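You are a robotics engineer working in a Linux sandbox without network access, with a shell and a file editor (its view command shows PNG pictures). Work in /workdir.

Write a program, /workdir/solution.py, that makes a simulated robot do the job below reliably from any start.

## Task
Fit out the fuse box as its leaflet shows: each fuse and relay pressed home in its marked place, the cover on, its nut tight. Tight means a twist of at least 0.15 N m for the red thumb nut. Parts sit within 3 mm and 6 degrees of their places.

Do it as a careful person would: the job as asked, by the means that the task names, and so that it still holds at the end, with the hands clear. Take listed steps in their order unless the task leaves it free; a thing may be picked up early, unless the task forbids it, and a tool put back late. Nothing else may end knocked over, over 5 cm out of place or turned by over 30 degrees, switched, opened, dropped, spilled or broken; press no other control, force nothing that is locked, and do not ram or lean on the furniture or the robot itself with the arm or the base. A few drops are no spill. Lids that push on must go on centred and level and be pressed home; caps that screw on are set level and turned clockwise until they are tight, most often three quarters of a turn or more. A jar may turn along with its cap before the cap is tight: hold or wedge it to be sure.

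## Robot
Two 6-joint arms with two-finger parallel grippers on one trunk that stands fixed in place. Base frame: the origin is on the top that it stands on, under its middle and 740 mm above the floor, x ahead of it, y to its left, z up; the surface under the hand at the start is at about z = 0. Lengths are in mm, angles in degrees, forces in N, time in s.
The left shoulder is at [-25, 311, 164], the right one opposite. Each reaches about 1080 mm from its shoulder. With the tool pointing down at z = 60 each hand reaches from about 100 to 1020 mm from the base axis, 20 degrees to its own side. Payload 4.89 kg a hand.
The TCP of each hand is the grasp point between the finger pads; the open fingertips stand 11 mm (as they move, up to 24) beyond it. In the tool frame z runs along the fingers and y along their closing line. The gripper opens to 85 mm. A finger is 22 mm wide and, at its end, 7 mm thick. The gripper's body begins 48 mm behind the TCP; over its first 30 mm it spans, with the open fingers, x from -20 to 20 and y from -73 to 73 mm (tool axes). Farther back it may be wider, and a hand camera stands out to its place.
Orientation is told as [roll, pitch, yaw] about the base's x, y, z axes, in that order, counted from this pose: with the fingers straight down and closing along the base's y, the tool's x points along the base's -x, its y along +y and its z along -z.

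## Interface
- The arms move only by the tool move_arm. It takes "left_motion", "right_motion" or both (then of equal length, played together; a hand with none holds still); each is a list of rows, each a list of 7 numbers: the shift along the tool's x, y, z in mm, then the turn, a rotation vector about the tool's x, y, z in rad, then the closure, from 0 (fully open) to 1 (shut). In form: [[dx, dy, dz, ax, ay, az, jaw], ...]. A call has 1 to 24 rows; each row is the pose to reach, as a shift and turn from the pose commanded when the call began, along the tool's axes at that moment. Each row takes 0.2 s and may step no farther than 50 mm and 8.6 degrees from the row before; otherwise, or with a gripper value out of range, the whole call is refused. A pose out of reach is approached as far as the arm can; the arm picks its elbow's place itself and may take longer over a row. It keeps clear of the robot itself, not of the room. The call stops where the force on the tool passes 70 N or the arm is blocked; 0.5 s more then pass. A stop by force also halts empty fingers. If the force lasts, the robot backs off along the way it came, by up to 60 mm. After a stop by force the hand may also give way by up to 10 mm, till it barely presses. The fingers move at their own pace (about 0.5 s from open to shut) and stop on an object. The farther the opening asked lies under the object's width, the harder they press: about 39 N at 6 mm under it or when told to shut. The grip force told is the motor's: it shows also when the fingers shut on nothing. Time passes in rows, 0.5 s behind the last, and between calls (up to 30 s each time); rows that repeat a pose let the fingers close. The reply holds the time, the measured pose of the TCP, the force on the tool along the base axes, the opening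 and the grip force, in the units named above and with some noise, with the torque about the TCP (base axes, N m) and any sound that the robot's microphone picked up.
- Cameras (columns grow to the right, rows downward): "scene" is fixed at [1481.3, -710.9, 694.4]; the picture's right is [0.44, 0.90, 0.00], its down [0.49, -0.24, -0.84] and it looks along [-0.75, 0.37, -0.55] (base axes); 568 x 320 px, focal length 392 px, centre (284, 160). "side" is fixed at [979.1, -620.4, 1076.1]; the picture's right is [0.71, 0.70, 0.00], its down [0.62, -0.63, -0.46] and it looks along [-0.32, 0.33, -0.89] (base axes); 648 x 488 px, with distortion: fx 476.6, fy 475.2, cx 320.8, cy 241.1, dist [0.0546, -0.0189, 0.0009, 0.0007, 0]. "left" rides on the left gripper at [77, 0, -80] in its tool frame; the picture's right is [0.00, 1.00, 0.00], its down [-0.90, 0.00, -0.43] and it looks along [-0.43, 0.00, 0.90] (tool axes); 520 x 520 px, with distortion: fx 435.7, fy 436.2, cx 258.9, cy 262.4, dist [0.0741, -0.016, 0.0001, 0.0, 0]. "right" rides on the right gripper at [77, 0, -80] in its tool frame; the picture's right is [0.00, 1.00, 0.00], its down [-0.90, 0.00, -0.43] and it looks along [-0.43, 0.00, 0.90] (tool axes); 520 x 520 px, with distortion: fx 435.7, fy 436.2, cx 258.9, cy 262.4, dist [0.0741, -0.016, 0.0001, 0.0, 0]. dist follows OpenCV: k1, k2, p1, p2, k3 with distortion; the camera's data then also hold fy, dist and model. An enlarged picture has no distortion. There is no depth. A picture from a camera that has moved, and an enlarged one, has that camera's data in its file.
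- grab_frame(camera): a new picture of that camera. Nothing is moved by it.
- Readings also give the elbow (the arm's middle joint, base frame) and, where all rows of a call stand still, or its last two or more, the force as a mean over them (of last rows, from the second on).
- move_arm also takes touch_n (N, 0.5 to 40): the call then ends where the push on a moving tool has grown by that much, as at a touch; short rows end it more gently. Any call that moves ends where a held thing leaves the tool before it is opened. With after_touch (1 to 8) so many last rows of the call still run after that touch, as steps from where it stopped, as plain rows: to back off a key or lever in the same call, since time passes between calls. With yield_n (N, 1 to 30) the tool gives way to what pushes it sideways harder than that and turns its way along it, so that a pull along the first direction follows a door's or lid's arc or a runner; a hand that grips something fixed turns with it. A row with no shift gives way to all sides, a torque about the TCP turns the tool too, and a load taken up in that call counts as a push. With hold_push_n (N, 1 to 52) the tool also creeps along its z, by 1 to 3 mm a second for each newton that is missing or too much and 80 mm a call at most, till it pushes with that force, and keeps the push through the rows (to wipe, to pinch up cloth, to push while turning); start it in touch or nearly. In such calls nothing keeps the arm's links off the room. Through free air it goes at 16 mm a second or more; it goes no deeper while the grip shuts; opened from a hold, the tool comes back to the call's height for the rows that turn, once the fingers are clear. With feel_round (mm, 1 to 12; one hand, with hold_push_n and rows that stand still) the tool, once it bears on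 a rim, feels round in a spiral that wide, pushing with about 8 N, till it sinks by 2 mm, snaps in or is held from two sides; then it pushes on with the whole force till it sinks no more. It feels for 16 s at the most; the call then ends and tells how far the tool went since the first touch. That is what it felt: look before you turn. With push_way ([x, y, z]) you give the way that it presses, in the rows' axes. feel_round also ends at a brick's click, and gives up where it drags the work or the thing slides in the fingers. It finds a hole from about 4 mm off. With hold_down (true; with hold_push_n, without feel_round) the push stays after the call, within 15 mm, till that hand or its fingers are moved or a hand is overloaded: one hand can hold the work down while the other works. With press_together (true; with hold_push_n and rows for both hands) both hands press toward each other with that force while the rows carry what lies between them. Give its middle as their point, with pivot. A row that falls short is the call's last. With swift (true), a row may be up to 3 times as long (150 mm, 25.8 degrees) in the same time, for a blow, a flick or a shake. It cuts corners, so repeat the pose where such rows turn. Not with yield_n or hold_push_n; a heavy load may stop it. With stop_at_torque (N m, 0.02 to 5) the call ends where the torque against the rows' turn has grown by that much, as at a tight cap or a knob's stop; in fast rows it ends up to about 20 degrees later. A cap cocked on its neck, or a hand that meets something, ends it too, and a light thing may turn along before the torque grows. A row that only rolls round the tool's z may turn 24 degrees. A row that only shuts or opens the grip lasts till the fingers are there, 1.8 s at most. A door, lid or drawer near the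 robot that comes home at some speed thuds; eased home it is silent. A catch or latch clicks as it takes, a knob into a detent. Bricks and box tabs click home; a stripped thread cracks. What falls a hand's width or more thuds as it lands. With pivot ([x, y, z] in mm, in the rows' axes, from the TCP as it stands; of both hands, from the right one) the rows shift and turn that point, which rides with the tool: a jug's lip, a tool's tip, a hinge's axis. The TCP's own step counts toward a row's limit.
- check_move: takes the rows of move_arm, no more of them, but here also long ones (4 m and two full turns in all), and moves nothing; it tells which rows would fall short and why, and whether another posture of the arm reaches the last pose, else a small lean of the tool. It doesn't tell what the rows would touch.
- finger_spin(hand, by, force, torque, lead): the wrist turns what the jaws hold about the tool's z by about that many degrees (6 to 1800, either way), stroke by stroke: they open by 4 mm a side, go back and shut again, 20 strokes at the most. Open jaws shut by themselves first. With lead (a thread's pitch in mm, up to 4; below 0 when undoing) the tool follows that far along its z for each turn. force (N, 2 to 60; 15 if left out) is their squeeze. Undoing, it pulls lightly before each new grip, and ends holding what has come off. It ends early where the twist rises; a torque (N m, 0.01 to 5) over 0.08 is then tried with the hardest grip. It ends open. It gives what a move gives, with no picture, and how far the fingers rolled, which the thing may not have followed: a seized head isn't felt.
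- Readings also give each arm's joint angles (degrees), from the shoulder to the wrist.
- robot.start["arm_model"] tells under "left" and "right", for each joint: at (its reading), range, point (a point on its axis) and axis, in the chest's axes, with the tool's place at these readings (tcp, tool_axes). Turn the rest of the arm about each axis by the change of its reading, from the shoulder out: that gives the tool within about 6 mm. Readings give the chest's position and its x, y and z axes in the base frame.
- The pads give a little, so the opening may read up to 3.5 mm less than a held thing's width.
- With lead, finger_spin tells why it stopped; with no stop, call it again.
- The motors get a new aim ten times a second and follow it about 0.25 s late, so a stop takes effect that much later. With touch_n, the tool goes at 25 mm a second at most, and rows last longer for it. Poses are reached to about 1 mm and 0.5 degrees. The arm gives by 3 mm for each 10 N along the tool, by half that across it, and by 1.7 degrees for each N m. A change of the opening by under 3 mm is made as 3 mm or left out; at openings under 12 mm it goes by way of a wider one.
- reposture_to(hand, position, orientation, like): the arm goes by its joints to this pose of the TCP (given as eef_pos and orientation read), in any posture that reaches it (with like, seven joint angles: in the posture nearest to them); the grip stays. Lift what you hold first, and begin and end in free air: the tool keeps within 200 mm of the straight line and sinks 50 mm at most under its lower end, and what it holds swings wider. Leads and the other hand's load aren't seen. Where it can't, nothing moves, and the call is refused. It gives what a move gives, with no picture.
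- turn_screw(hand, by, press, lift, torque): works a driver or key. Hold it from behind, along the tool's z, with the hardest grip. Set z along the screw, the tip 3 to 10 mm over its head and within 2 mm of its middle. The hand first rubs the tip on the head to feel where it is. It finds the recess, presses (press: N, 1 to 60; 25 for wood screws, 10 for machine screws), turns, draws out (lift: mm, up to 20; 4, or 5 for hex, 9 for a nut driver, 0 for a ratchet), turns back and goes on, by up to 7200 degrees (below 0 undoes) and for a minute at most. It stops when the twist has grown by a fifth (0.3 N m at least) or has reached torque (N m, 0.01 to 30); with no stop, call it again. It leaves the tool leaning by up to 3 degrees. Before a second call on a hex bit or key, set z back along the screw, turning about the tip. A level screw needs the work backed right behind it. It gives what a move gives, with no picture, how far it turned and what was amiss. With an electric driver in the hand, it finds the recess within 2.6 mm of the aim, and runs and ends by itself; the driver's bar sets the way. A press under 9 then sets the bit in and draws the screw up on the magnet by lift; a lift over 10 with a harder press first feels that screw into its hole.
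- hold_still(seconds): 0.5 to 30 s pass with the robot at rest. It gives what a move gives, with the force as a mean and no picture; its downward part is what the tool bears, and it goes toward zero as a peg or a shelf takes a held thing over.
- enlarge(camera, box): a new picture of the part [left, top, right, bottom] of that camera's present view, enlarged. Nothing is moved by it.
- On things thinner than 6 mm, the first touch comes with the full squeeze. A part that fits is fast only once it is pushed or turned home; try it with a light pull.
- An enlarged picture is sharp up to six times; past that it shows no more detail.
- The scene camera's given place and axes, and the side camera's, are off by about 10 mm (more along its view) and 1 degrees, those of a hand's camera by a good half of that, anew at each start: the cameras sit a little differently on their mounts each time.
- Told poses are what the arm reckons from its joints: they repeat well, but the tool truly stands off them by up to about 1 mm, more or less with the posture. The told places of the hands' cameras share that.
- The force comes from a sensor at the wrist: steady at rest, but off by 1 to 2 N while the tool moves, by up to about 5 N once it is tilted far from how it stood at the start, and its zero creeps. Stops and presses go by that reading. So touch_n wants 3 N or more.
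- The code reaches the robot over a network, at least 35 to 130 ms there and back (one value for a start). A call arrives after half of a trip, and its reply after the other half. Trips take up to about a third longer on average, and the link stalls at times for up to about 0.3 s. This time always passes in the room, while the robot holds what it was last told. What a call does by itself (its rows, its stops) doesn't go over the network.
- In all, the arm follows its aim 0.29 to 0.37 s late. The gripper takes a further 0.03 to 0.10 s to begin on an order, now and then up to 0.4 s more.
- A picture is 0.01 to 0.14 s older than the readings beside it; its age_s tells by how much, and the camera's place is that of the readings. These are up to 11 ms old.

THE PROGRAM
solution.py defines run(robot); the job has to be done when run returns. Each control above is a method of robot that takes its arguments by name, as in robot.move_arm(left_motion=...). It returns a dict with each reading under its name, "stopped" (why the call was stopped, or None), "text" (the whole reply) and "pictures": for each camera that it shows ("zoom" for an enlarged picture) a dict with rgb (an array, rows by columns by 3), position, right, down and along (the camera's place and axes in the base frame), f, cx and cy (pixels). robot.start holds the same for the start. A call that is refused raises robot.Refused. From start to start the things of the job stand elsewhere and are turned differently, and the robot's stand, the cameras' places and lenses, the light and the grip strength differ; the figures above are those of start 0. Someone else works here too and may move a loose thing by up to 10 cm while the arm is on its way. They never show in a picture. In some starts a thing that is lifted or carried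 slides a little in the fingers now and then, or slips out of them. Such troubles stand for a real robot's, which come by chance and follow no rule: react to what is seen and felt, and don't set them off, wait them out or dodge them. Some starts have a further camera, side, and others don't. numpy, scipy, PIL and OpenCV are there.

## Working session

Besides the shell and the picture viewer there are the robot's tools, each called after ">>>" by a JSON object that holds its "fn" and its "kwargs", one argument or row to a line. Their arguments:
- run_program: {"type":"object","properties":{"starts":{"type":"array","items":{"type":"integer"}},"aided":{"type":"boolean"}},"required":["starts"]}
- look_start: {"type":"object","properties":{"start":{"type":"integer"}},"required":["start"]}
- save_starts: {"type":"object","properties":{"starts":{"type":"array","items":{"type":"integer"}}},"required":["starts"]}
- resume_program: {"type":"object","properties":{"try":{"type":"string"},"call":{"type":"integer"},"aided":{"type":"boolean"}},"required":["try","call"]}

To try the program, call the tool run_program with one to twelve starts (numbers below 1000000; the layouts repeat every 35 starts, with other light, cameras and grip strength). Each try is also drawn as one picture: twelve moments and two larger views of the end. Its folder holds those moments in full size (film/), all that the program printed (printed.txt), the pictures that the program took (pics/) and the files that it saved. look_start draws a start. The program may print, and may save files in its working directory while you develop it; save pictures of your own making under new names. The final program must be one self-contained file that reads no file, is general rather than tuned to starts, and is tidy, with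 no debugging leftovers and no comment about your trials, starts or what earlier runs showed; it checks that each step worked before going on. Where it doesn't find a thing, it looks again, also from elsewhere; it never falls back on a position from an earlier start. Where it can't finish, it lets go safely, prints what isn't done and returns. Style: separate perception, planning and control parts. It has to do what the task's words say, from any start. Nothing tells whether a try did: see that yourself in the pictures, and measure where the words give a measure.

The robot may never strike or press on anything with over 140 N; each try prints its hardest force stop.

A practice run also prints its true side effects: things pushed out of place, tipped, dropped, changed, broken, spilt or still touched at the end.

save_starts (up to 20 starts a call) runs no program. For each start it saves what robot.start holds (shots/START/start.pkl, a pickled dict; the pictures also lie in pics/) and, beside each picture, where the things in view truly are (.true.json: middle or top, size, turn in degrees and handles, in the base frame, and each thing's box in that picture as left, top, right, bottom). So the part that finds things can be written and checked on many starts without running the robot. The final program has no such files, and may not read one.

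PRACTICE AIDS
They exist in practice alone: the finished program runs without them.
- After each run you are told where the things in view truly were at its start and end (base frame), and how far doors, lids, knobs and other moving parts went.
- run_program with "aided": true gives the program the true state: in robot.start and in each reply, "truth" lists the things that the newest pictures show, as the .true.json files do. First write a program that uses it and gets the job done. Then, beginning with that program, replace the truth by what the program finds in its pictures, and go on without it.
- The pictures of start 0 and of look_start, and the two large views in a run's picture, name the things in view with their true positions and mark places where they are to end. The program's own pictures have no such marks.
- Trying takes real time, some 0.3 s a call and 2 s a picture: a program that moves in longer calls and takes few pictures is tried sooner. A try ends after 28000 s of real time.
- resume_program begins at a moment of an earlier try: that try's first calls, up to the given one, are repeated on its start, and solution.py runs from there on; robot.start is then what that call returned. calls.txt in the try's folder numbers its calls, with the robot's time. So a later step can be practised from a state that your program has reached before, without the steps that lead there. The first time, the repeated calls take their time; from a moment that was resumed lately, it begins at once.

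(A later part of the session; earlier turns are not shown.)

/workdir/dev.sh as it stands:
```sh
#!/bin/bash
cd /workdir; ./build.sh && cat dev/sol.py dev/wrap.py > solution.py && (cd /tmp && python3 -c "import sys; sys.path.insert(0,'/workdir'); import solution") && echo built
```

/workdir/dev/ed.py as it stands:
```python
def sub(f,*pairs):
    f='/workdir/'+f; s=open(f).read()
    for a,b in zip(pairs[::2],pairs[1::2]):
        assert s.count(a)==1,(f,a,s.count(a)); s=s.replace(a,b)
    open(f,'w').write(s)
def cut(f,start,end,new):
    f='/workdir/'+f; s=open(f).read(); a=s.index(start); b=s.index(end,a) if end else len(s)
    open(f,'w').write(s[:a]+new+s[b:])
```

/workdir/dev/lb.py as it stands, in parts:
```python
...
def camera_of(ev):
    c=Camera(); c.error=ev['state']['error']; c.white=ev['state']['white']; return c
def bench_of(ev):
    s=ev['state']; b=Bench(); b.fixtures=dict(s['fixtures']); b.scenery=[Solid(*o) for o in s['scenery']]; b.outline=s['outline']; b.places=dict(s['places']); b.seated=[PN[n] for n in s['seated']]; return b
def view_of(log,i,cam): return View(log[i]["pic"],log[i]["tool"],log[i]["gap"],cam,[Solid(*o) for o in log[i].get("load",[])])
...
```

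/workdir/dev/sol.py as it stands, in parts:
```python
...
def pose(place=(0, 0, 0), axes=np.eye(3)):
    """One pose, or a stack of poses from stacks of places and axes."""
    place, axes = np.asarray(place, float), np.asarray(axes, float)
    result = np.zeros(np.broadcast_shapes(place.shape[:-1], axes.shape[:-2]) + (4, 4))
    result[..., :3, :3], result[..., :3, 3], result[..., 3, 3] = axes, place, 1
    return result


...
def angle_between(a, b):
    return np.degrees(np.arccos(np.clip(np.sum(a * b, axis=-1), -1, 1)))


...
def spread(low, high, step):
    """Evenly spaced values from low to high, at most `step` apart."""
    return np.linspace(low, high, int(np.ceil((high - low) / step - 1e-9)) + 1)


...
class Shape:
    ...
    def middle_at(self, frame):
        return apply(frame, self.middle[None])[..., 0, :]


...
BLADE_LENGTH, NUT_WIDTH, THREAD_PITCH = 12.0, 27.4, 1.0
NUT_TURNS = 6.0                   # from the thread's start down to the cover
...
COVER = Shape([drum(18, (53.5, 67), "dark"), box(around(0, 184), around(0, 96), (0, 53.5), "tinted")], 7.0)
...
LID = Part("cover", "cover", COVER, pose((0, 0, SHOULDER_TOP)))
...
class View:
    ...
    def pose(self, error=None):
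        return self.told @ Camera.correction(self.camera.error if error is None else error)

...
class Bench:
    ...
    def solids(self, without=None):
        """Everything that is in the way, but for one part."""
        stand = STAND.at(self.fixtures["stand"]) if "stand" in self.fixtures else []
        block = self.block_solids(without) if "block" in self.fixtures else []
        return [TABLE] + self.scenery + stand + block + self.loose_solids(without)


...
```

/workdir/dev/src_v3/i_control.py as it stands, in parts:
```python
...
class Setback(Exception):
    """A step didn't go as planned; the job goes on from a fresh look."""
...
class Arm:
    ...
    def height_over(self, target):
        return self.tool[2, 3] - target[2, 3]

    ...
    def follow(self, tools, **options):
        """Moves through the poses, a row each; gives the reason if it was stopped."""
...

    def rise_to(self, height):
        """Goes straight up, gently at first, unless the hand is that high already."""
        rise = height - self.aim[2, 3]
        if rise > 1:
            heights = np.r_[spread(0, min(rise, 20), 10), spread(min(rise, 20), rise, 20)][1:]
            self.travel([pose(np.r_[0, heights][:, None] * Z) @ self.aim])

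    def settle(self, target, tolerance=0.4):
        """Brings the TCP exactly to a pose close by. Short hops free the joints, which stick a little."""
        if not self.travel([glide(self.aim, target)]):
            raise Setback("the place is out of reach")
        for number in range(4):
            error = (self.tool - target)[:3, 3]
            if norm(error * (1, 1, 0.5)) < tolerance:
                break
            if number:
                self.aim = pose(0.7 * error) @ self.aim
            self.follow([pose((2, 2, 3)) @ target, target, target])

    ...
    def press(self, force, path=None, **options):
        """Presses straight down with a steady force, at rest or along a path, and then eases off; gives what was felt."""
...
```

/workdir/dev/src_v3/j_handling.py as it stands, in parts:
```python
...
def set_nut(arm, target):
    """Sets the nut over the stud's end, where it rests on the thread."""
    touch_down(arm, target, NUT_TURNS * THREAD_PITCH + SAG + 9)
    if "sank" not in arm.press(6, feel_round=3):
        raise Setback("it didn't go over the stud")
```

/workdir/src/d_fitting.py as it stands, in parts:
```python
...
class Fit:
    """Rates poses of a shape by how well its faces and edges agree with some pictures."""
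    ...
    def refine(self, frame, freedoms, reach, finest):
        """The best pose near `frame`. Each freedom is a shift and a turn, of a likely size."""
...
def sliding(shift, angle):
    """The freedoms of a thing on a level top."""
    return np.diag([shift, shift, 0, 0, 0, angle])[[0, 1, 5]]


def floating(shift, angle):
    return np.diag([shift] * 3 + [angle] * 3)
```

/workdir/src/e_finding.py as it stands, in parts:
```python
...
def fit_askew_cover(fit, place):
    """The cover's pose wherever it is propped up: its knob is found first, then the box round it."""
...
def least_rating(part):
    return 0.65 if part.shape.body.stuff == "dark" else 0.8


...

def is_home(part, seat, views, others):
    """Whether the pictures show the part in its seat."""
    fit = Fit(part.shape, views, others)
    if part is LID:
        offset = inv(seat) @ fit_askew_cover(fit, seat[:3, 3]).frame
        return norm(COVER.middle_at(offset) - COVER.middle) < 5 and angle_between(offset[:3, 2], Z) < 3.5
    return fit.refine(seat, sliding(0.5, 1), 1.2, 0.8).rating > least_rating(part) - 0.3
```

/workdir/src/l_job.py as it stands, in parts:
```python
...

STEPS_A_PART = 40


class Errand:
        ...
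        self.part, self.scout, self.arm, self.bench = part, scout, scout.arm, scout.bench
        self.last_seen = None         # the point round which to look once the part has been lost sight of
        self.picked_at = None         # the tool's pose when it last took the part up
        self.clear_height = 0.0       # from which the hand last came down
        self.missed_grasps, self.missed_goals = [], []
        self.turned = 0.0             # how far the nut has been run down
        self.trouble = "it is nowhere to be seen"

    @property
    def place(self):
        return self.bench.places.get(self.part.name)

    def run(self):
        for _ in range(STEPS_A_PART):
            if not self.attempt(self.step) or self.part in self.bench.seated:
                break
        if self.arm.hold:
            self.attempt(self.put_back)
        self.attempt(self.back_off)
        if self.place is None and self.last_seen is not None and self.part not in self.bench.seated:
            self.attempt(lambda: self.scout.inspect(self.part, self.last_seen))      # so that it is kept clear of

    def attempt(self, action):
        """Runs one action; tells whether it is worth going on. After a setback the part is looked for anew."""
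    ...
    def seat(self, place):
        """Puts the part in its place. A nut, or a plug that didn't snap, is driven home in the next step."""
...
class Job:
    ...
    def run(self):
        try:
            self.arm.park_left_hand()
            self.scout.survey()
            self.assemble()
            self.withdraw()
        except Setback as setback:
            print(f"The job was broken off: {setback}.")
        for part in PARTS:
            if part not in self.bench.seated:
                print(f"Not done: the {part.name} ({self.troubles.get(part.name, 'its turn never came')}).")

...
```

```bash
cd /workdir && python3 - <<'E'
exec(open('dev/ed.py').read())
sub('src/j_handling.py','''    if "sank" not in arm.press(6, feel_round=3):
''','''    if "sank" not in arm.press(6, feel_round=3) and abs(arm.height_over(target) - NUT_TURNS * THREAD_PITCH) > 2:
''')
cut('src/i_control.py','    def rise_to','    def settle','''    def rise_to(self, height):
        """Goes straight up, gently at first, unless the hand is that high already."""
        rise = height - self.aim[2, 3]
        if rise > 1:
            heights = np.r_[spread(0, min(rise, 20), 10), spread(min(rise, 20), rise, 20)][1:]
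            stopped = self.follow(pose(np.r_[heights, rise][:, None] * Z) @ self.aim)
            if "left the tool" in stopped:        # of a part that has been given up already
                self.rise_to(height)
            elif stopped:
                raise Setback(f"the hand couldn't go up: {stopped}")

''')
sub('src/l_job.py','STEPS_A_PART = 40\n','STEPS_A_PART = 36\nTIME_ALLOWED = 2700.0             # s; some two and a half times what the job takes\n',
'''        for _ in range(STEPS_A_PART):
            if not self.attempt(self.step) or self.part in self.bench.seated:
                break
''','''        for _ in range(STEPS_A_PART):
            if not self.attempt(self.step) or self.part in self.bench.seated or self.arm.time > TIME_ALLOWED:
                break
''',
'''            if part not in self.bench.seated:
                errand =''','''            if part not in self.bench.seated and self.arm.time < TIME_ALLOWED:
                errand =''')
sub('src/i_control.py','''    @property
    def load(self):''','''    @property
    def time(self):
        return self.reply["t"] - self.robot.start["t"]

    @property
    def load(self):''')
E
cat > dev/r22.py <<'E'
exec(open('/workdir/dev/lb.py').read())
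import glob
for d in sorted(glob.glob('/workdir/runs/02[4567]*'))[int(sys.argv[1])::2]:
    run=d.split('/')[-1]
    if run in('027_start27','027_start26') or not os.path.exists(d+'/log.pkl'): continue
    log,E=load(run); out=[]
    for k,ev in enumerate(E):
        if ev['kind']=='locate' and ev['fixture']=='block' and 'cover' in ev['state']['seated'] and ev['nviews']==2:
            cam=camera_of(ev); V=[view_of(log,i,cam) for i in (ev['pic']-1,ev['pic'])]; B=bench_of(ev); seat=B.fixtures['block']@LID.seat
            fit=Fit(COVER,V,B.solids(LID)[1:]); a=fit_askew_cover(fit,seat[:3,3]); o=inv(seat)@a.frame; s=fit.refine(seat,sliding(.5,1),1.2,.8); s2=fit.refine(seat,floating(1,1),2,.8)
            t=ev['truth']['clear fuse cover']
            out.append('e%d true z%.0f/%d askew %.2f off %.1f/%.1f seat %.2f %.2f'%(k,t['centre'][2],t['tilt'],a.rating,norm(COVER.middle_at(o)-COVER.middle),angle_between(o[:3,2],Z),s.rating,s2.rating))
    print(run,' | '.join(out),flush=True)
E
(python3 dev/r22.py 0 > /tmp/a0.txt 2>&1 &  python3 dev/r22.py 1 > /tmp/a1.txt 2>&1; wait); sort /tmp/a0.txt /tmp/a1.txt
```

```text
024_start15 
024_start16 e18 true z48/0 askew 1.28 off 2.4/1.0 seat 1.17 1.19
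024_start17 
024_start18 e13 true z48/0 askew 0.98 off 2.0/1.5 seat 0.93 0.99
025_start19 e60 true z48/0 askew 1.03 off 1.3/0.9 seat 0.96 1.02
025_start20 e59 true z48/0 askew 1.12 off 0.6/1.5 seat 1.13 1.15
025_start21 e66 true z48/0 askew 1.14 off 2.2/2.9 seat 1.08 1.08
025_start22 e58 true z48/0 askew 1.17 off 2.0/1.2 seat 1.07 1.17
026_start18 e74 true z48/0 askew 1.13 off 1.7/0.4 seat 1.00 1.13
026_start24 e83 true z48/0 askew 1.30 off 1.4/0.9 seat 1.16 1.30
027_start15 e73 true z48/0 askew 1.09 off 1.3/1.3 seat 1.07 1.12
027_start16 e88 true z48/0 askew 1.03 off 1.7/0.3 seat 0.97 1.03
027_start17 e90 true z48/0 askew 1.17 off 1.6/0.8 seat 1.03 1.19
027_start23 e97 true z48/0 askew 0.99 off 2.7/0.4 seat 0.89 0.99
027_start25 e78 true z48/0 askew 1.05 off 0.8/0.9 seat 1.04 1.07
027_start47 e90 true z48/0 askew 1.17 off 1.4/0.9 seat 1.12 1.17 | e99 true z48/0 askew 1.14 off 1.7/0.9 seat 1.07 1.15
027_start49 e82 true z48/0 askew 1.01 off 2.5/1.2 seat 0.92 1.01
027_start80 e79 true z48/0 askew 1.17 off 2.2/2.1 seat 1.03 1.16
```

```bash
cd /workdir && python3 - <<'E'
exec(open('dev/ed.py').read())
cut('src/e_finding.py','def is_home',None,'''def is_home(part, seat, views, others):
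    """Whether the pictures show the part in its seat. The cover is there unless it is seen better some way off."""
    fit = Fit(part.shape, views, others)
    rating = fit.refine(seat, sliding(0.5, 1), 1.2, 0.8).rating
    if part is not LID:
        return rating > least_rating(part) - 0.3
    askew = fit_askew_cover(fit, seat[:3, 3])
    offset = inv(seat) @ askew.frame
    close = norm(COVER.middle_at(offset) - COVER.middle) < 5 and angle_between(offset[:3, 2], Z) < 3.5
    return close or rating > max(askew.rating - 0.05, 0.6)
''')
E
./dev.sh; grep -n "robot.start\b\|s.start" solution.py | head; rm -f runs/027_start27/pics.pkl.bak
```

```text
built
205:            pairs = np.stack(np.broadcast_arrays(starts, ends), axis=1)
246:NUT_TURNS = 6.0                   # from the thread's start down to the cover
1496:        self.robot, self.reply, self.camera = robot, robot.start, Camera()
1512:        return self.reply["t"] - self.robot.start["t"]
2191:    def __init__(s,r): s.r=r; s.start=r.start; s.Refused=r.Refused; s.n=0; s.inhand=None; s.note(r.start)
```

>>> {"fn": "run_program", "kwargs": {
  "starts": [61,62,28,29,30,31,32,33,34,54,55,56],
  "aided": true
}}

```text
start 61: the program ran to its end; ended at 899 s after 384 calls; force stops 0; side effects: none; picture: runs/028_start61/film.png
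truly, at the start (base frame, mm): fuse block middle [792.0, -397.0, 47.0], turned 92.0 degrees; clear fuse cover middle [1020.0, -305.0, 34.0], turned 91.0 degrees; large yellow fuse middle [676.0, -516.0, 4.0], turned 148.0 degrees; large green fuse middle [920.0, -466.0, 4.0], turned -49.0 degrees; large orange fuse middle [752.0, -219.0, 4.0], turned 67.0 degrees; large red fuse middle [909.0, -252.0, 4.0], turned -6.0 degrees; large blue fuse middle [676.0, -329.0, 4.0], turned 172.0 degrees; large white fuse middle [845.0, -230.0, 4.0], turned 159.0 degrees; black relay middle [403.0, -360.0, 14.0], turned 135.0 degrees; grey relay middle [486.0, -480.0, 14.0], turned 61.0 degrees; red thumb nut middle [1062.0, -464.0, 8.0], turned -34.0 degrees; model boat leaflet middle [469.0, -20.0, 133.0], turned -90.0 degrees; cabin roof middle [322.0, -20.0, 21.0], turned -90.0 degrees; model water can middle [275.0, -453.0, 25.0], turned -90.0 degrees; model hull middle [205.0, -20.0, 26.0], turned -90.0 degrees; model chimney middle [275.0, -349.0, 30.0], turned -90.0 degrees
truly, at the end (base frame, mm): fuse block middle [791.0, -397.0, 47.0], turned 92.0 degrees; clear fuse cover middle [792.0, -398.0, 48.0], turned -88.0 degrees; large yellow fuse middle [817.0, -463.0, 39.0], turned -88.0 degrees; large green fuse middle [816.0, -436.0, 39.0], turned -88.0 degrees; large orange fuse middle [815.0, -409.0, 39.0], turned -88.0 degrees; large red fuse middle [815.0, -383.0, 39.0], turned -88.0 degrees; large blue fuse middle [814.0, -356.0, 39.0], turned -88.0 degrees; large white fuse middle [813.0, -329.0, 39.0], turned -88.0 degrees; black relay middle [770.0, -437.0, 42.0], turned -88.0 degrees; grey relay middle [768.0, -357.0, 42.0], turned -88.0 degrees;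 red thumb nut middle [791.0, -397.0, 88.0], turned -61.0 degrees; fuse stand middle [598.0, -365.0, 9.0], turned 0.0 degrees; fuse box leaflet middle [820.0, -81.0, 133.0], turned 0.0 degrees; model boat leaflet middle [469.0, -20.0, 133.0], turned -90.0 degrees
truly, parts that move: kitchen scale tare button slides from 0 (shut) to 2 (open) mm: -0 at the start, -0 to -0 on the way, -0 at the end

start 62: the program ran to its end; ended at 1135 s after 517 calls; force stops 0; side effects: none; picture: runs/028_start62/film.png
truly, at the start (base frame, mm): fuse block middle [860.0, -235.0, 47.0], turned 0.0 degrees; clear fuse cover middle [1081.0, -258.0, 34.0], turned 95.0 degrees; large yellow fuse middle [715.0, -465.0, 4.0], turned -98.0 degrees; large green fuse middle [638.0, -482.0, 4.0], turned -169.0 degrees; large orange fuse middle [674.0, -215.0, 23.0], turned -90.0 degrees; large red fuse middle [721.0, -196.0, 9.0], turned 173.0 degrees; large blue fuse middle [781.0, -406.0, 4.0], turned 150.0 degrees; large white fuse middle [540.0, -395.0, 4.0], turned -131.0 degrees; black relay middle [512.0, -246.0, 14.0], turned 138.0 degrees; grey relay middle [892.0, -407.0, 14.0], turned -113.0 degrees; red thumb nut middle [1051.0, -441.0, 8.0], turned -29.0 degrees; model boat leaflet middle [519.0, 30.0, 133.0], turned -90.0 degrees; cabin roof middle [372.0, 30.0, 21.0], turned -90.0 degrees; roof rest middle [372.0, 30.0, 6.0], turned -90.0 degrees; model water can middle [325.0, -403.0, 25.0], turned -90.0 degrees; model hull middle [255.0, 30.0, 26.0], turned -90.0 degrees
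truly, at the end (base frame, mm): fuse block middle [859.0, -235.0, 47.0], turned 0.0 degrees; clear fuse cover middle [860.0, -234.0, 48.0], turned 180.0 degrees; large yellow fuse middle [792.0, -259.0, 39.0], turned 0.0 degrees; large green fuse middle [819.0, -259.0, 39.0], turned 0.0 degrees; large orange fuse middle [846.0, -259.0, 39.0], turned 180.0 degrees; large red fuse middle [873.0, -259.0, 39.0], turned 0.0 degrees; large blue fuse middle [900.0, -259.0, 39.0], turned 0.0 degrees; large white fuse middle [927.0, -259.0, 39.0], turned 0.0 degrees; black relay middle [819.0, -213.0, 42.0], turned 0.0 degrees; grey relay middle [899.0, -213.0, 42.0], turned 0.0 degrees; red thumb nut middle [859.0, -235.0, 88.0], turned -56.0 degrees; fuse stand middle [647.0, -314.0, 9.0], turned 1.0 degrees; model boat leaflet middle [519.0, 30.0, 133.0], turned -90.0 degrees; red cabin middle [340.0, 330.0, 21.0], turned -90.0 degrees; model water can middle [325.0, -403.0, 25.0], turned -90.0 degrees
truly, parts that move: kitchen scale tare button slides from 0 (shut) to 2 (open) mm: -0 at the start, -0 to -0 on the way, -0 at the end
yel:isn't where was | slide | slide | red:there is no room t | slide | slide | slide | slide | slide

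start 28: the program ran to its end; ended at 1045 s after 426 calls; force stops 0; side effects: none; picture: runs/028_start28/film.png
truly, at the start (base frame, mm): fuse block middle [876.0, -272.0, 47.0], turned -1.0 degrees; clear fuse cover middle [1078.0, -345.0, 34.0], turned 92.0 degrees; large yellow fuse middle [549.0, -276.0, 4.0], turned 87.0 degrees; large green fuse middle [887.0, -426.0, 4.0], turned -12.0 degrees; large orange fuse middle [513.0, -326.0, 4.0], turned -6.0 degrees; large red fuse middle [557.0, -469.0, 4.0], turned 104.0 degrees; large blue fuse middle [763.0, -412.0, 4.0], turned 55.0 degrees; large white fuse middle [818.0, -479.0, 4.0], turned 73.0 degrees; black relay middle [822.0, -397.0, 14.0], turned 24.0 degrees; grey relay middle [537.0, -381.0, 14.0], turned 23.0 degrees; red thumb nut middle [958.0, -487.0, 8.0], turned 22.0 degrees; model boat leaflet middle [519.0, -20.0, 133.0], turned -90.0 degrees; cabin roof middle [372.0, -20.0, 21.0], turned -90.0 degrees; roof rest middle [372.0, -20.0, 6.0], turned -90.0 degrees; model hull middle [255.0, -20.0, 26.0], turned -90.0 degrees; model water can middle [325.0, -453.0, 25.0], turned -90.0 degrees
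truly, at the end (base frame, mm): fuse block middle [875.0, -272.0, 47.0], turned -1.0 degrees; clear fuse cover middle [874.0, -273.0, 48.0], turned 179.0 degrees; large yellow fuse middle [807.0, -295.0, 39.0], turned -1.0 degrees; large green fuse middle [834.0, -296.0, 39.0], turned -1.0 degrees; large orange fuse middle [861.0, -296.0, 39.0], turned 179.0 degrees; large red fuse middle [888.0, -297.0, 39.0], turned 179.0 degrees; large blue fuse middle [915.0, -298.0, 39.0], turned -1.0 degrees; large white fuse middle [942.0, -298.0, 39.0], turned -1.0 degrees; black relay middle [835.0, -250.0, 42.0], turned -1.0 degrees; grey relay middle [915.0, -251.0, 42.0], turned -1.0 degrees; red thumb nut middle [875.0, -272.0, 88.0], turned -12.0 degrees; fuse stand middle [650.0, -366.0, 9.0], turned 0.0 degrees; red cabin middle [340.0, 280.0, 21.0], turned -90.0 degrees; model water can middle [325.0, -453.0, 25.0], turned -90.0 degrees; model chimney middle [325.0, -349.0, 30.0], turned -90.0 degrees; mushroom vent middle [325.0, -401.0, 20.0], turned -90.0 degrees
truly, parts that move: kitchen scale tare button slides from 0 (shut) to 2 (open) mm: -0 at the start, -0 to -0 on the way, -0 at the end
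gre:slipped out of the | blu:slipped out of the | bla:slipped out of the

start 29: the program ran to its end; ended at 1009 s after 428 calls; force stops 0; side effects: none; picture: runs/028_start29/film.png
truly, at the start (base frame, mm): fuse block middle [857.0, -241.0, 47.0], turned 3.0 degrees; clear fuse cover middle [1094.0, -310.0, 34.0], turned 91.0 degrees; large yellow fuse middle [550.0, -329.0, 4.0], turned 55.0 degrees; large green fuse middle [944.0, -371.0, 4.0], turned 2.0 degrees; large orange fuse middle [869.0, -374.0, 4.0], turned 35.0 degrees; large red fuse middle [753.0, -457.0, 4.0], turned -169.0 degrees; large blue fuse middle [730.0, -405.0, 4.0], turned -85.0 degrees; large white fuse middle [875.0, -436.0, 4.0], turned 7.0 degrees; black relay middle [566.0, -391.0, 14.0], turned -71.0 degrees; grey relay middle [656.0, -158.0, 14.0], turned -83.0 degrees; red thumb nut middle [975.0, -450.0, 8.0], turned -147.0 degrees; model boat leaflet middle [519.0, 30.0, 133.0], turned -90.0 degrees; cabin roof middle [372.0, 30.0, 21.0], turned -90.0 degrees; roof rest middle [372.0, 30.0, 6.0], turned -90.0 degrees; model water can middle [325.0, -403.0, 25.0], turned -90.0 degrees; model hull middle [255.0, 30.0, 26.0], turned -90.0 degrees
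truly, at the end (base frame, mm): fuse block middle [856.0, -241.0, 47.0], turned 3.0 degrees; clear fuse cover middle [857.0, -240.0, 48.0], turned -177.0 degrees; large yellow fuse middle [790.0, -268.0, 39.0], turned 3.0 degrees; large green fuse middle [817.0, -267.0, 39.0], turned 3.0 degrees; large orange fuse middle [844.0, -265.0, 39.0], turned 3.0 degrees; large red fuse middle [871.0, -264.0, 39.0], turned 3.0 degrees; large blue fuse middle [897.0, -262.0, 39.0], turned 3.0 degrees; large white fuse middle [924.0, -261.0, 39.0], turned 3.0 degrees; black relay middle [815.0, -220.0, 42.0], turned 3.0 degrees; grey relay middle [895.0, -217.0, 42.0], turned -177.0 degrees; red thumb nut middle [856.0, -241.0, 88.0], turned -169.0 degrees; fuse stand middle [648.0, -315.0, 9.0], turned 0.0 degrees; model boat leaflet middle [519.0, 30.0, 133.0], turned -90.0 degrees; red cabin middle [340.0, 330.0, 21.0], turned -90.0 degrees; model water can middle [325.0, -403.0, 25.0], turned -90.0 degrees
truly, parts that move: kitchen scale tare button slides from 0 (shut) to 2 (open) mm: -0 at the start, -0 to -0 on the way, -0 at the end
slide | bla:isn't where was

start 30: the program ran to its end; ended at 1025 s after 426 calls; force stops 0; side effects: none; picture: runs/028_start30/film.png
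truly, at the start (base frame, mm): fuse block middle [867.0, -241.0, 47.0], turned 1.0 degrees; clear fuse cover middle [1086.0, -248.0, 34.0], turned 96.0 degrees; large yellow fuse middle [561.0, -360.0, 4.0], turned -83.0 degrees; large green fuse middle [531.0, -277.0, 4.0], turned 110.0 degrees; large orange fuse middle [779.0, -366.0, 4.0], turned -171.0 degrees; large red fuse middle [655.0, -164.0, 4.0], turned 15.0 degrees; large blue fuse middle [570.0, -217.0, 4.0], turned 13.0 degrees; large white fuse middle [875.0, -357.0, 4.0], turned 109.0 degrees; black relay middle [695.0, -458.0, 14.0], turned 177.0 degrees; grey relay middle [856.0, -434.0, 14.0], turned -52.0 degrees; red thumb nut middle [790.0, -440.0, 8.0], turned 42.0 degrees; model boat leaflet middle [519.0, 30.0, 133.0], turned -90.0 degrees; model water can middle [325.0, -403.0, 25.0], turned -90.0 degrees; mushroom vent middle [325.0, -351.0, 20.0], turned -90.0 degrees; bow board middle [255.0, -403.0, 32.0], turned -90.0 degrees; model chimney middle [325.0, -299.0, 30.0], turned -90.0 degrees
truly, at the end (base frame, mm): fuse block middle [865.0, -241.0, 47.0], turned 1.0 degrees; clear fuse cover middle [866.0, -242.0, 48.0], turned -180.0 degrees; large yellow fuse middle [798.0, -266.0, 39.0], turned 1.0 degrees; large green fuse middle [825.0, -265.0, 39.0], turned 1.0 degrees; large orange fuse middle [852.0, -265.0, 39.0], turned -179.0 degrees; large red fuse middle [879.0, -264.0, 39.0], turned -179.0 degrees; large blue fuse middle [906.0, -265.0, 39.0], turned 1.0 degrees; large white fuse middle [933.0, -265.0, 39.0], turned 1.0 degrees; black relay middle [825.0, -220.0, 42.0], turned -179.0 degrees; grey relay middle [905.0, -218.0, 42.0], turned 1.0 degrees; red thumb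 nut middle [865.0, -241.0, 88.0], turned 42.0 degrees; fuse stand middle [648.0, -314.0, 9.0], turned 0.0 degrees; model boat leaflet middle [519.0, 30.0, 133.0], turned -90.0 degrees; model water can middle [325.0, -403.0, 25.0], turned -90.0 degrees
truly, parts that move: kitchen scale tare button slides from 0 (shut) to 2 (open) mm: -0 at the start, -0 to -0 on the way, -0 at the end
yel:isn't where was | slide

start 31: the program ran to its end; ended at 1364 s after 670 calls; force stops 0; side effects: none; picture: runs/028_start31/film.png
truly, at the start (base frame, mm): fuse block middle [860.0, -235.0, 47.0], turned 0.0 degrees; clear fuse cover middle [1057.0, -289.0, 34.0], turned 85.0 degrees; large yellow fuse middle [570.0, -430.0, 4.0], turned 88.0 degrees; large green fuse middle [810.0, -363.0, 4.0], turned -71.0 degrees; large orange fuse middle [641.0, -159.0, 4.0], turned 28.0 degrees; large red fuse middle [558.0, -234.0, 4.0], turned -147.0 degrees; large blue fuse middle [936.0, -340.0, 4.0], turned 90.0 degrees; large white fuse middle [505.0, -365.0, 4.0], turned -174.0 degrees; black relay middle [882.0, -351.0, 14.0], turned -76.0 degrees; grey relay middle [773.0, -423.0, 14.0], turned 169.0 degrees; red thumb nut middle [943.0, -401.0, 8.0], turned 50.0 degrees; model boat leaflet middle [519.0, 30.0, 133.0], turned -90.0 degrees; cabin roof middle [372.0, 30.0, 21.0], turned -90.0 degrees; roof rest middle [372.0, 30.0, 6.0], turned -90.0 degrees; fuse stand middle [648.0, -315.0, 9.0], turned 0.0 degrees; model water can middle [325.0, -403.0, 25.0], turned -90.0 degrees
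truly, at the end (base frame, mm): fuse block middle [859.0, -235.0, 47.0], turned 0.0 degrees; clear fuse cover middle [858.0, -234.0, 48.0], turned 180.0 degrees; large yellow fuse middle [792.0, -259.0, 39.0], turned 0.0 degrees; large green fuse middle [819.0, -259.0, 39.0], turned 0.0 degrees; large orange fuse middle [846.0, -259.0, 39.0], turned 0.0 degrees; large red fuse middle [873.0, -259.0, 39.0], turned 0.0 degrees; large blue fuse middle [900.0, -259.0, 39.0], turned -180.0 degrees; large white fuse middle [927.0, -259.0, 39.0], turned -180.0 degrees; black relay middle [819.0, -213.0, 42.0], turned 0.0 degrees; grey relay middle [899.0, -213.0, 42.0], turned 0.0 degrees; red thumb nut middle [859.0, -235.0, 88.0], turned 40.0 degrees; fuse stand middle [648.0, -315.0, 9.0], turned 0.0 degrees; model boat leaflet middle [519.0, 30.0, 133.0], turned -90.0 degrees; red cabin middle [340.0, 330.0, 21.0], turned -90.0 degrees; model water can middle [325.0, -403.0, 25.0], turned -90.0 degrees
truly, parts that move: kitchen scale tare button slides from 0 (shut) to 2 (open) mm: -0 at the start, -0 to -0 on the way, -0 at the end
blu:slipped out of the | slide | whi:its blades didn't  | whi:its blades didn't  | whi:slipped out of the | whi:the fingers didn't | whi:slipped out of the | bla:slipped out of the

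start 32: the program ran to its end; ended at 871 s after 376 calls; force stops 0; side effects: none; picture: runs/028_start32/film.png
truly, at the start (base frame, mm): fuse block middle [860.0, -285.0, 47.0], turned 0.0 degrees; clear fuse cover middle [1079.0, -326.0, 34.0], turned 92.0 degrees; large yellow fuse middle [928.0, -415.0, 4.0], turned -105.0 degrees; large green fuse middle [841.0, -436.0, 4.0], turned 90.0 degrees; large orange fuse middle [519.0, -314.0, 4.0], turned 13.0 degrees; large red fuse middle [746.0, -488.0, 4.0], turned -15.0 degrees; large blue fuse middle [515.0, -497.0, 4.0], turned -84.0 degrees; large white fuse middle [529.0, -400.0, 4.0], turned 38.0 degrees; black relay middle [744.0, -408.0, 14.0], turned 76.0 degrees; grey relay middle [682.0, -514.0, 14.0], turned -132.0 degrees; red thumb nut middle [861.0, -491.0, 8.0], turned -32.0 degrees; model boat leaflet middle [519.0, -20.0, 133.0], turned -90.0 degrees; cabin roof middle [372.0, -20.0, 21.0], turned -90.0 degrees; roof rest middle [372.0, -20.0, 6.0], turned -90.0 degrees; model water can middle [325.0, -453.0, 25.0], turned -90.0 degrees; bow board middle [255.0, -453.0, 32.0], turned -90.0 degrees
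truly, at the end (base frame, mm): fuse block middle [858.0, -285.0, 47.0], turned 0.0 degrees; clear fuse cover middle [859.0, -284.0, 48.0], turned 180.0 degrees; large yellow fuse middle [790.0, -309.0, 39.0], turned 0.0 degrees; large green fuse middle [817.0, -308.0, 39.0], turned 0.0 degrees; large orange fuse middle [844.0, -309.0, 39.0], turned -180.0 degrees; large red fuse middle [871.0, -308.0, 39.0], turned -180.0 degrees; large blue fuse middle [898.0, -309.0, 39.0], turned 0.0 degrees; large white fuse middle [925.0, -308.0, 39.0], turned 0.0 degrees; black relay middle [818.0, -263.0, 42.0], turned 0.0 degrees; grey relay middle [898.0, -263.0, 42.0], turned 0.0 degrees; red thumb nut middle [858.0, -285.0, 88.0], turned -29.0 degrees; fuse stand middle [648.0, -364.0, 9.0], turned 0.0 degrees; model water can middle [325.0, -453.0, 25.0], turned -90.0 degrees; model chimney middle [325.0, -349.0, 30.0], turned -90.0 degrees; mushroom vent middle [325.0, -401.0, 20.0], turned -90.0 degrees

start 33: the program ran to its end; ended at 1069 s after 467 calls; force stops 0; side effects: none; picture: runs/028_start33/film.png
truly, at the start (base frame, mm): fuse block middle [838.0, -346.0, 47.0], turned 108.0 degrees; clear fuse cover middle [1037.0, -329.0, 34.0], turned 92.0 degrees; large yellow fuse middle [513.0, -411.0, 4.0], turned -108.0 degrees; large green fuse middle [610.0, -212.0, 4.0], turned -3.0 degrees; large orange fuse middle [678.0, -314.0, 4.0], turned -106.0 degrees; large red fuse middle [693.0, -394.0, 4.0], turned -165.0 degrees; large blue fuse middle [532.0, -495.0, 4.0], turned -30.0 degrees; large white fuse middle [521.0, -300.0, 4.0], turned 39.0 degrees; black relay middle [607.0, -523.0, 14.0], turned 129.0 degrees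; grey relay middle [463.0, -337.0, 14.0], turned 64.0 degrees; red thumb nut middle [874.0, -522.0, 8.0], turned -116.0 degrees; model boat leaflet middle [469.0, -20.0, 133.0], turned -90.0 degrees; fuse box leaflet middle [820.0, -81.0, 133.0], turned 0.0 degrees; cabin roof middle [322.0, -20.0, 21.0], turned -90.0 degrees; roof rest middle [322.0, -20.0, 6.0], turned -90.0 degrees; model water can middle [275.0, -453.0, 25.0], turned -90.0 degrees
truly, at the end (base frame, mm): fuse block middle [835.0, -346.0, 47.0], turned 108.0 degrees; clear fuse cover middle [835.0, -347.0, 48.0], turned 108.0 degrees; large yellow fuse middle [879.0, -403.0, 39.0], turned -72.0 degrees; large green fuse middle [870.0, -377.0, 39.0], turned -72.0 degrees; large orange fuse middle [862.0, -351.0, 39.0], turned -72.0 degrees; large red fuse middle [854.0, -326.0, 39.0], turned 108.0 degrees; large blue fuse middle [845.0, -300.0, 39.0], turned -72.0 degrees; large white fuse middle [836.0, -274.0, 39.0], turned -72.0 degrees; black relay middle [827.0, -391.0, 42.0], turned -72.0 degrees; grey relay middle [802.0, -315.0, 42.0], turned -72.0 degrees; red thumb nut middle [835.0, -346.0, 88.0], turned -122.0 degrees; fuse stand middle [598.0, -364.0, 9.0], turned 0.0 degrees; fuse box leaflet middle [820.0, -81.0, 133.0], turned 0.0 degrees; model boat leaflet middle [469.0, -20.0, 133.0], turned -90.0 degrees
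truly, parts that move: kitchen scale tare button slides from 0 (shut) to 2 (open) mm: -0 at the start, -0 to -0 on the way, -0 at the end
slide | gre:the fingers met so | gre:the fingers met so | slide | slide | ora:isn't where was

start 34: the program ran to its end; ended at 981 s after 405 calls; force stops 0; side effects: none; picture: runs/028_start34/film.png
truly, at the start (base frame, mm): fuse block middle [853.0, -228.0, 47.0], turned 1.0 degrees; clear fuse cover middle [1054.0, -340.0, 34.0], turned 91.0 degrees; large yellow fuse middle [781.0, -441.0, 4.0], turned 83.0 degrees; large green fuse middle [800.0, -366.0, 4.0], turned -125.0 degrees; large orange fuse middle [486.0, -231.0, 4.0], turned -27.0 degrees; large red fuse middle [548.0, -465.0, 4.0], turned -109.0 degrees; large blue fuse middle [960.0, -376.0, 4.0], turned -44.0 degrees; large white fuse middle [869.0, -374.0, 4.0], turned -73.0 degrees; black relay middle [540.0, -342.0, 14.0], turned 170.0 degrees; grey relay middle [563.0, -397.0, 14.0], turned 63.0 degrees; red thumb nut middle [907.0, -437.0, 8.0], turned 16.0 degrees; model boat leaflet middle [519.0, 30.0, 133.0], turned -90.0 degrees; cabin roof middle [372.0, 30.0, 21.0], turned -90.0 degrees; roof rest middle [372.0, 30.0, 6.0], turned -90.0 degrees; model hull middle [255.0, 30.0, 26.0], turned -90.0 degrees; mushroom vent middle [325.0, -247.0, 20.0], turned -90.0 degrees
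truly, at the end (base frame, mm): fuse block middle [852.0, -228.0, 47.0], turned 1.0 degrees; clear fuse cover middle [853.0, -229.0, 48.0], turned -179.0 degrees; large yellow fuse middle [785.0, -253.0, 39.0], turned 1.0 degrees; large green fuse middle [812.0, -254.0, 39.0], turned 1.0 degrees; large orange fuse middle [839.0, -252.0, 39.0], turned -179.0 degrees; large red fuse middle [866.0, -252.0, 39.0], turned -179.0 degrees; large blue fuse middle [893.0, -252.0, 39.0], turned 1.0 degrees; large white fuse middle [920.0, -251.0, 39.0], turned 1.0 degrees; black relay middle [812.0, -208.0, 42.0], turned -179.0 degrees; grey relay middle [891.0, -206.0, 42.0], turned 1.0 degrees; red thumb nut middle [852.0, -228.0, 88.0], turned -11.0 degrees; fuse stand middle [648.0, -315.0, 9.0], turned 0.0 degrees; model boat leaflet middle [519.0, 30.0, 133.0], turned -90.0 degrees; red cabin middle [340.0, 330.0, 21.0], turned -90.0 degrees; model water can middle [325.0, -403.0, 25.0], turned -90.0 degrees
gre:isn't where was

start 54: the program ran to its end; ended at 1058 s after 437 calls; force stops 0; side effects: none; picture: runs/028_start54/film.png
truly, at the start (base frame, mm): fuse block middle [850.0, -242.0, 47.0], turned -3.0 degrees; clear fuse cover middle [1075.0, -262.0, 34.0], turned 99.0 degrees; large yellow fuse middle [840.0, -389.0, 4.0], turned -59.0 degrees; large green fuse middle [946.0, -398.0, 4.0], turned 31.0 degrees; large orange fuse middle [505.0, -236.0, 4.0], turned -158.0 degrees; large red fuse middle [559.0, -273.0, 4.0], turned 91.0 degrees; large blue fuse middle [723.0, -448.0, 4.0], turned 13.0 degrees; large white fuse middle [770.0, -362.0, 4.0], turned 58.0 degrees; black relay middle [778.0, -450.0, 14.0],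 turned -77.0 degrees; grey relay middle [552.0, -439.0, 14.0], turned 91.0 degrees; red thumb nut middle [1072.0, -412.0, 8.0], turned -42.0 degrees; model boat leaflet middle [519.0, 30.0, 133.0], turned -90.0 degrees; fuse stand middle [648.0, -315.0, 9.0], turned 0.0 degrees; model water can middle [325.0, -403.0, 25.0], turned -90.0 degrees; fuse box leaflet middle [867.0, -40.0, 133.0], turned 1.0 degrees; model hull middle [255.0, 30.0, 26.0], turned -90.0 degrees
truly, at the end (base frame, mm): fuse block middle [849.0, -242.0, 47.0], turned -3.0 degrees; clear fuse cover middle [849.0, -243.0, 48.0], turned 177.0 degrees; large yellow fuse middle [780.0, -263.0, 39.0], turned -3.0 degrees; large green fuse middle [807.0, -264.0, 39.0], turned -3.0 degrees; large orange fuse middle [834.0, -266.0, 39.0], turned -3.0 degrees; large red fuse middle [861.0, -267.0, 39.0], turned 177.0 degrees; large blue fuse middle [888.0, -269.0, 39.0], turned -3.0 degrees; large white fuse middle [915.0, -270.0, 39.0], turned -3.0 degrees; black relay middle [810.0, -218.0, 42.0], turned -3.0 degrees; grey relay middle [890.0, -222.0, 42.0], turned -3.0 degrees; red thumb nut middle [849.0, -242.0, 88.0], turned -42.0 degrees; fuse stand middle [648.0, -314.0, 9.0], turned 0.0 degrees; model boat leaflet middle [519.0, 31.0, 133.0], turned -90.0 degrees; red cabin middle [340.0, 330.0, 21.0], turned -90.0 degrees; model water can middle [325.0, -403.0, 25.0], turned -90.0 degrees
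truly, parts that move: kitchen scale tare button slides from 0 (shut) to 2 (open) mm: -0 at the start, -0 to -0 on the way, -0 at the end
bla:isn't where was

start 55: the program ran to its end; ended at 928 s after 399 calls; force stops 0; side effects: none; picture: runs/028_start55/film.png
truly, at the start (base frame, mm): fuse block middle [853.0, -225.0, 47.0], turned 3.0 degrees; clear fuse cover middle [1087.0, -298.0, 34.0], turned 95.0 degrees; large yellow fuse middle [801.0, -360.0, 4.0], turned 127.0 degrees; large green fuse middle [509.0, -438.0, 4.0], turned -150.0 degrees; large orange fuse middle [756.0, -421.0, 4.0], turned 47.0 degrees; large red fuse middle [878.0, -434.0, 4.0], turned -32.0 degrees; large blue fuse middle [558.0, -226.0, 4.0], turned 55.0 degrees; large white fuse middle [941.0, -364.0, 4.0], turned 13.0 degrees; black relay middle [491.0, -279.0, 14.0], turned 120.0 degrees; grey relay middle [629.0, -456.0, 14.0], turned -13.0 degrees; red thumb nut middle [743.0, -364.0, 8.0], turned 162.0 degrees; model boat leaflet middle [519.0, 30.0, 133.0], turned -90.0 degrees; model water can middle [325.0, -403.0, 25.0], turned -90.0 degrees; mushroom vent middle [325.0, -351.0, 20.0], turned -90.0 degrees; model chimney middle [325.0, -299.0, 30.0], turned -90.0 degrees; bow board middle [255.0, -403.0, 32.0], turned -90.0 degrees
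truly, at the end (base frame, mm): fuse block middle [852.0, -225.0, 47.0], turned 3.0 degrees; clear fuse cover middle [852.0, -226.0, 48.0], turned -177.0 degrees; large yellow fuse middle [786.0, -253.0, 39.0], turned 3.0 degrees; large green fuse middle [812.0, -251.0, 39.0], turned -177.0 degrees; large orange fuse middle [839.0, -250.0, 39.0], turned -177.0 degrees; large red fuse middle [866.0, -248.0, 39.0], turned -177.0 degrees; large blue fuse middle [893.0, -247.0, 39.0], turned 3.0 degrees; large white fuse middle [920.0, -245.0, 39.0], turned 3.0 degrees; black relay middle [810.0, -205.0, 42.0], turned 3.0 degrees; grey relay middle [890.0, -201.0, 42.0], turned -177.0 degrees; red thumb nut middle [852.0, -225.0, 88.0], turned 137.0 degrees; fuse stand middle [649.0, -315.0, 9.0], turned 0.0 degrees; model boat leaflet middle [519.0, 30.0, 133.0], turned -90.0 degrees; model water can middle [325.0, -403.0, 25.0], turned -90.0 degrees
whi:slipped out of the | slide

start 56: the program ran to its end; ended at 1093 s after 476 calls; force stops 0; side effects: none; picture: runs/028_start56/film.png
truly, at the start (base frame, mm): fuse block middle [878.0, -228.0, 47.0], turned 0.0 degrees; clear fuse cover middle [1079.0, -299.0, 34.0], turned -86.0 degrees; large yellow fuse middle [846.0, -432.0, 4.0], turned 66.0 degrees; large green fuse middle [751.0, -449.0, 4.0], turned 132.0 degrees; large orange fuse middle [770.0, -383.0, 4.0], turned 33.0 degrees; large red fuse middle [866.0, -340.0, 4.0], turned 31.0 degrees; large blue fuse middle [570.0, -212.0, 4.0], turned 62.0 degrees; large white fuse middle [663.0, -173.0, 4.0], turned -110.0 degrees; black relay middle [508.0, -372.0, 14.0], turned -3.0 degrees; grey relay middle [489.0,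 -241.0, 14.0], turned -167.0 degrees; red thumb nut middle [933.0, -400.0, 8.0], turned 125.0 degrees; model boat leaflet middle [519.0, 30.0, 133.0], turned -90.0 degrees; cabin roof middle [372.0, 30.0, 21.0], turned -90.0 degrees; roof rest middle [372.0, 30.0, 6.0], turned -90.0 degrees; model water can middle [325.0, -403.0, 25.0], turned -90.0 degrees; fuse box leaflet middle [876.0, -31.0, 133.0], turned 1.0 degrees
truly, at the end (base frame, mm): fuse block middle [877.0, -228.0, 47.0], turned 0.0 degrees; clear fuse cover middle [877.0, -229.0, 47.0], turned 0.0 degrees; large yellow fuse middle [809.0, -252.0, 39.0], turned 0.0 degrees; large green fuse middle [836.0, -252.0, 39.0], turned 0.0 degrees; large orange fuse middle [863.0, -252.0, 39.0], turned 0.0 degrees; large red fuse middle [890.0, -252.0, 39.0], turned 0.0 degrees; large blue fuse middle [917.0, -252.0, 39.0], turned 0.0 degrees; large white fuse middle [944.0, -252.0, 39.0], turned 0.0 degrees; black relay middle [836.0, -206.0, 42.0], turned 0.0 degrees; grey relay middle [916.0, -205.0, 42.0], turned 0.0 degrees; red thumb nut middle [877.0, -228.0, 88.0], turned 107.0 degrees; fuse stand middle [648.0, -315.0, 9.0], turned 0.0 degrees; model boat leaflet middle [519.0, 30.0, 133.0], turned -90.0 degrees; model water can middle [325.0, -403.0, 25.0], turned -90.0 degrees
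truly, parts that move: kitchen scale tare button slides from 0 (shut) to 2 (open) mm: -0 at the start, -0 to -0 on the way, -0 at the end
slide | gre:there is no room t | cov:the fingers didn't | cov:there is no room t | slide
```

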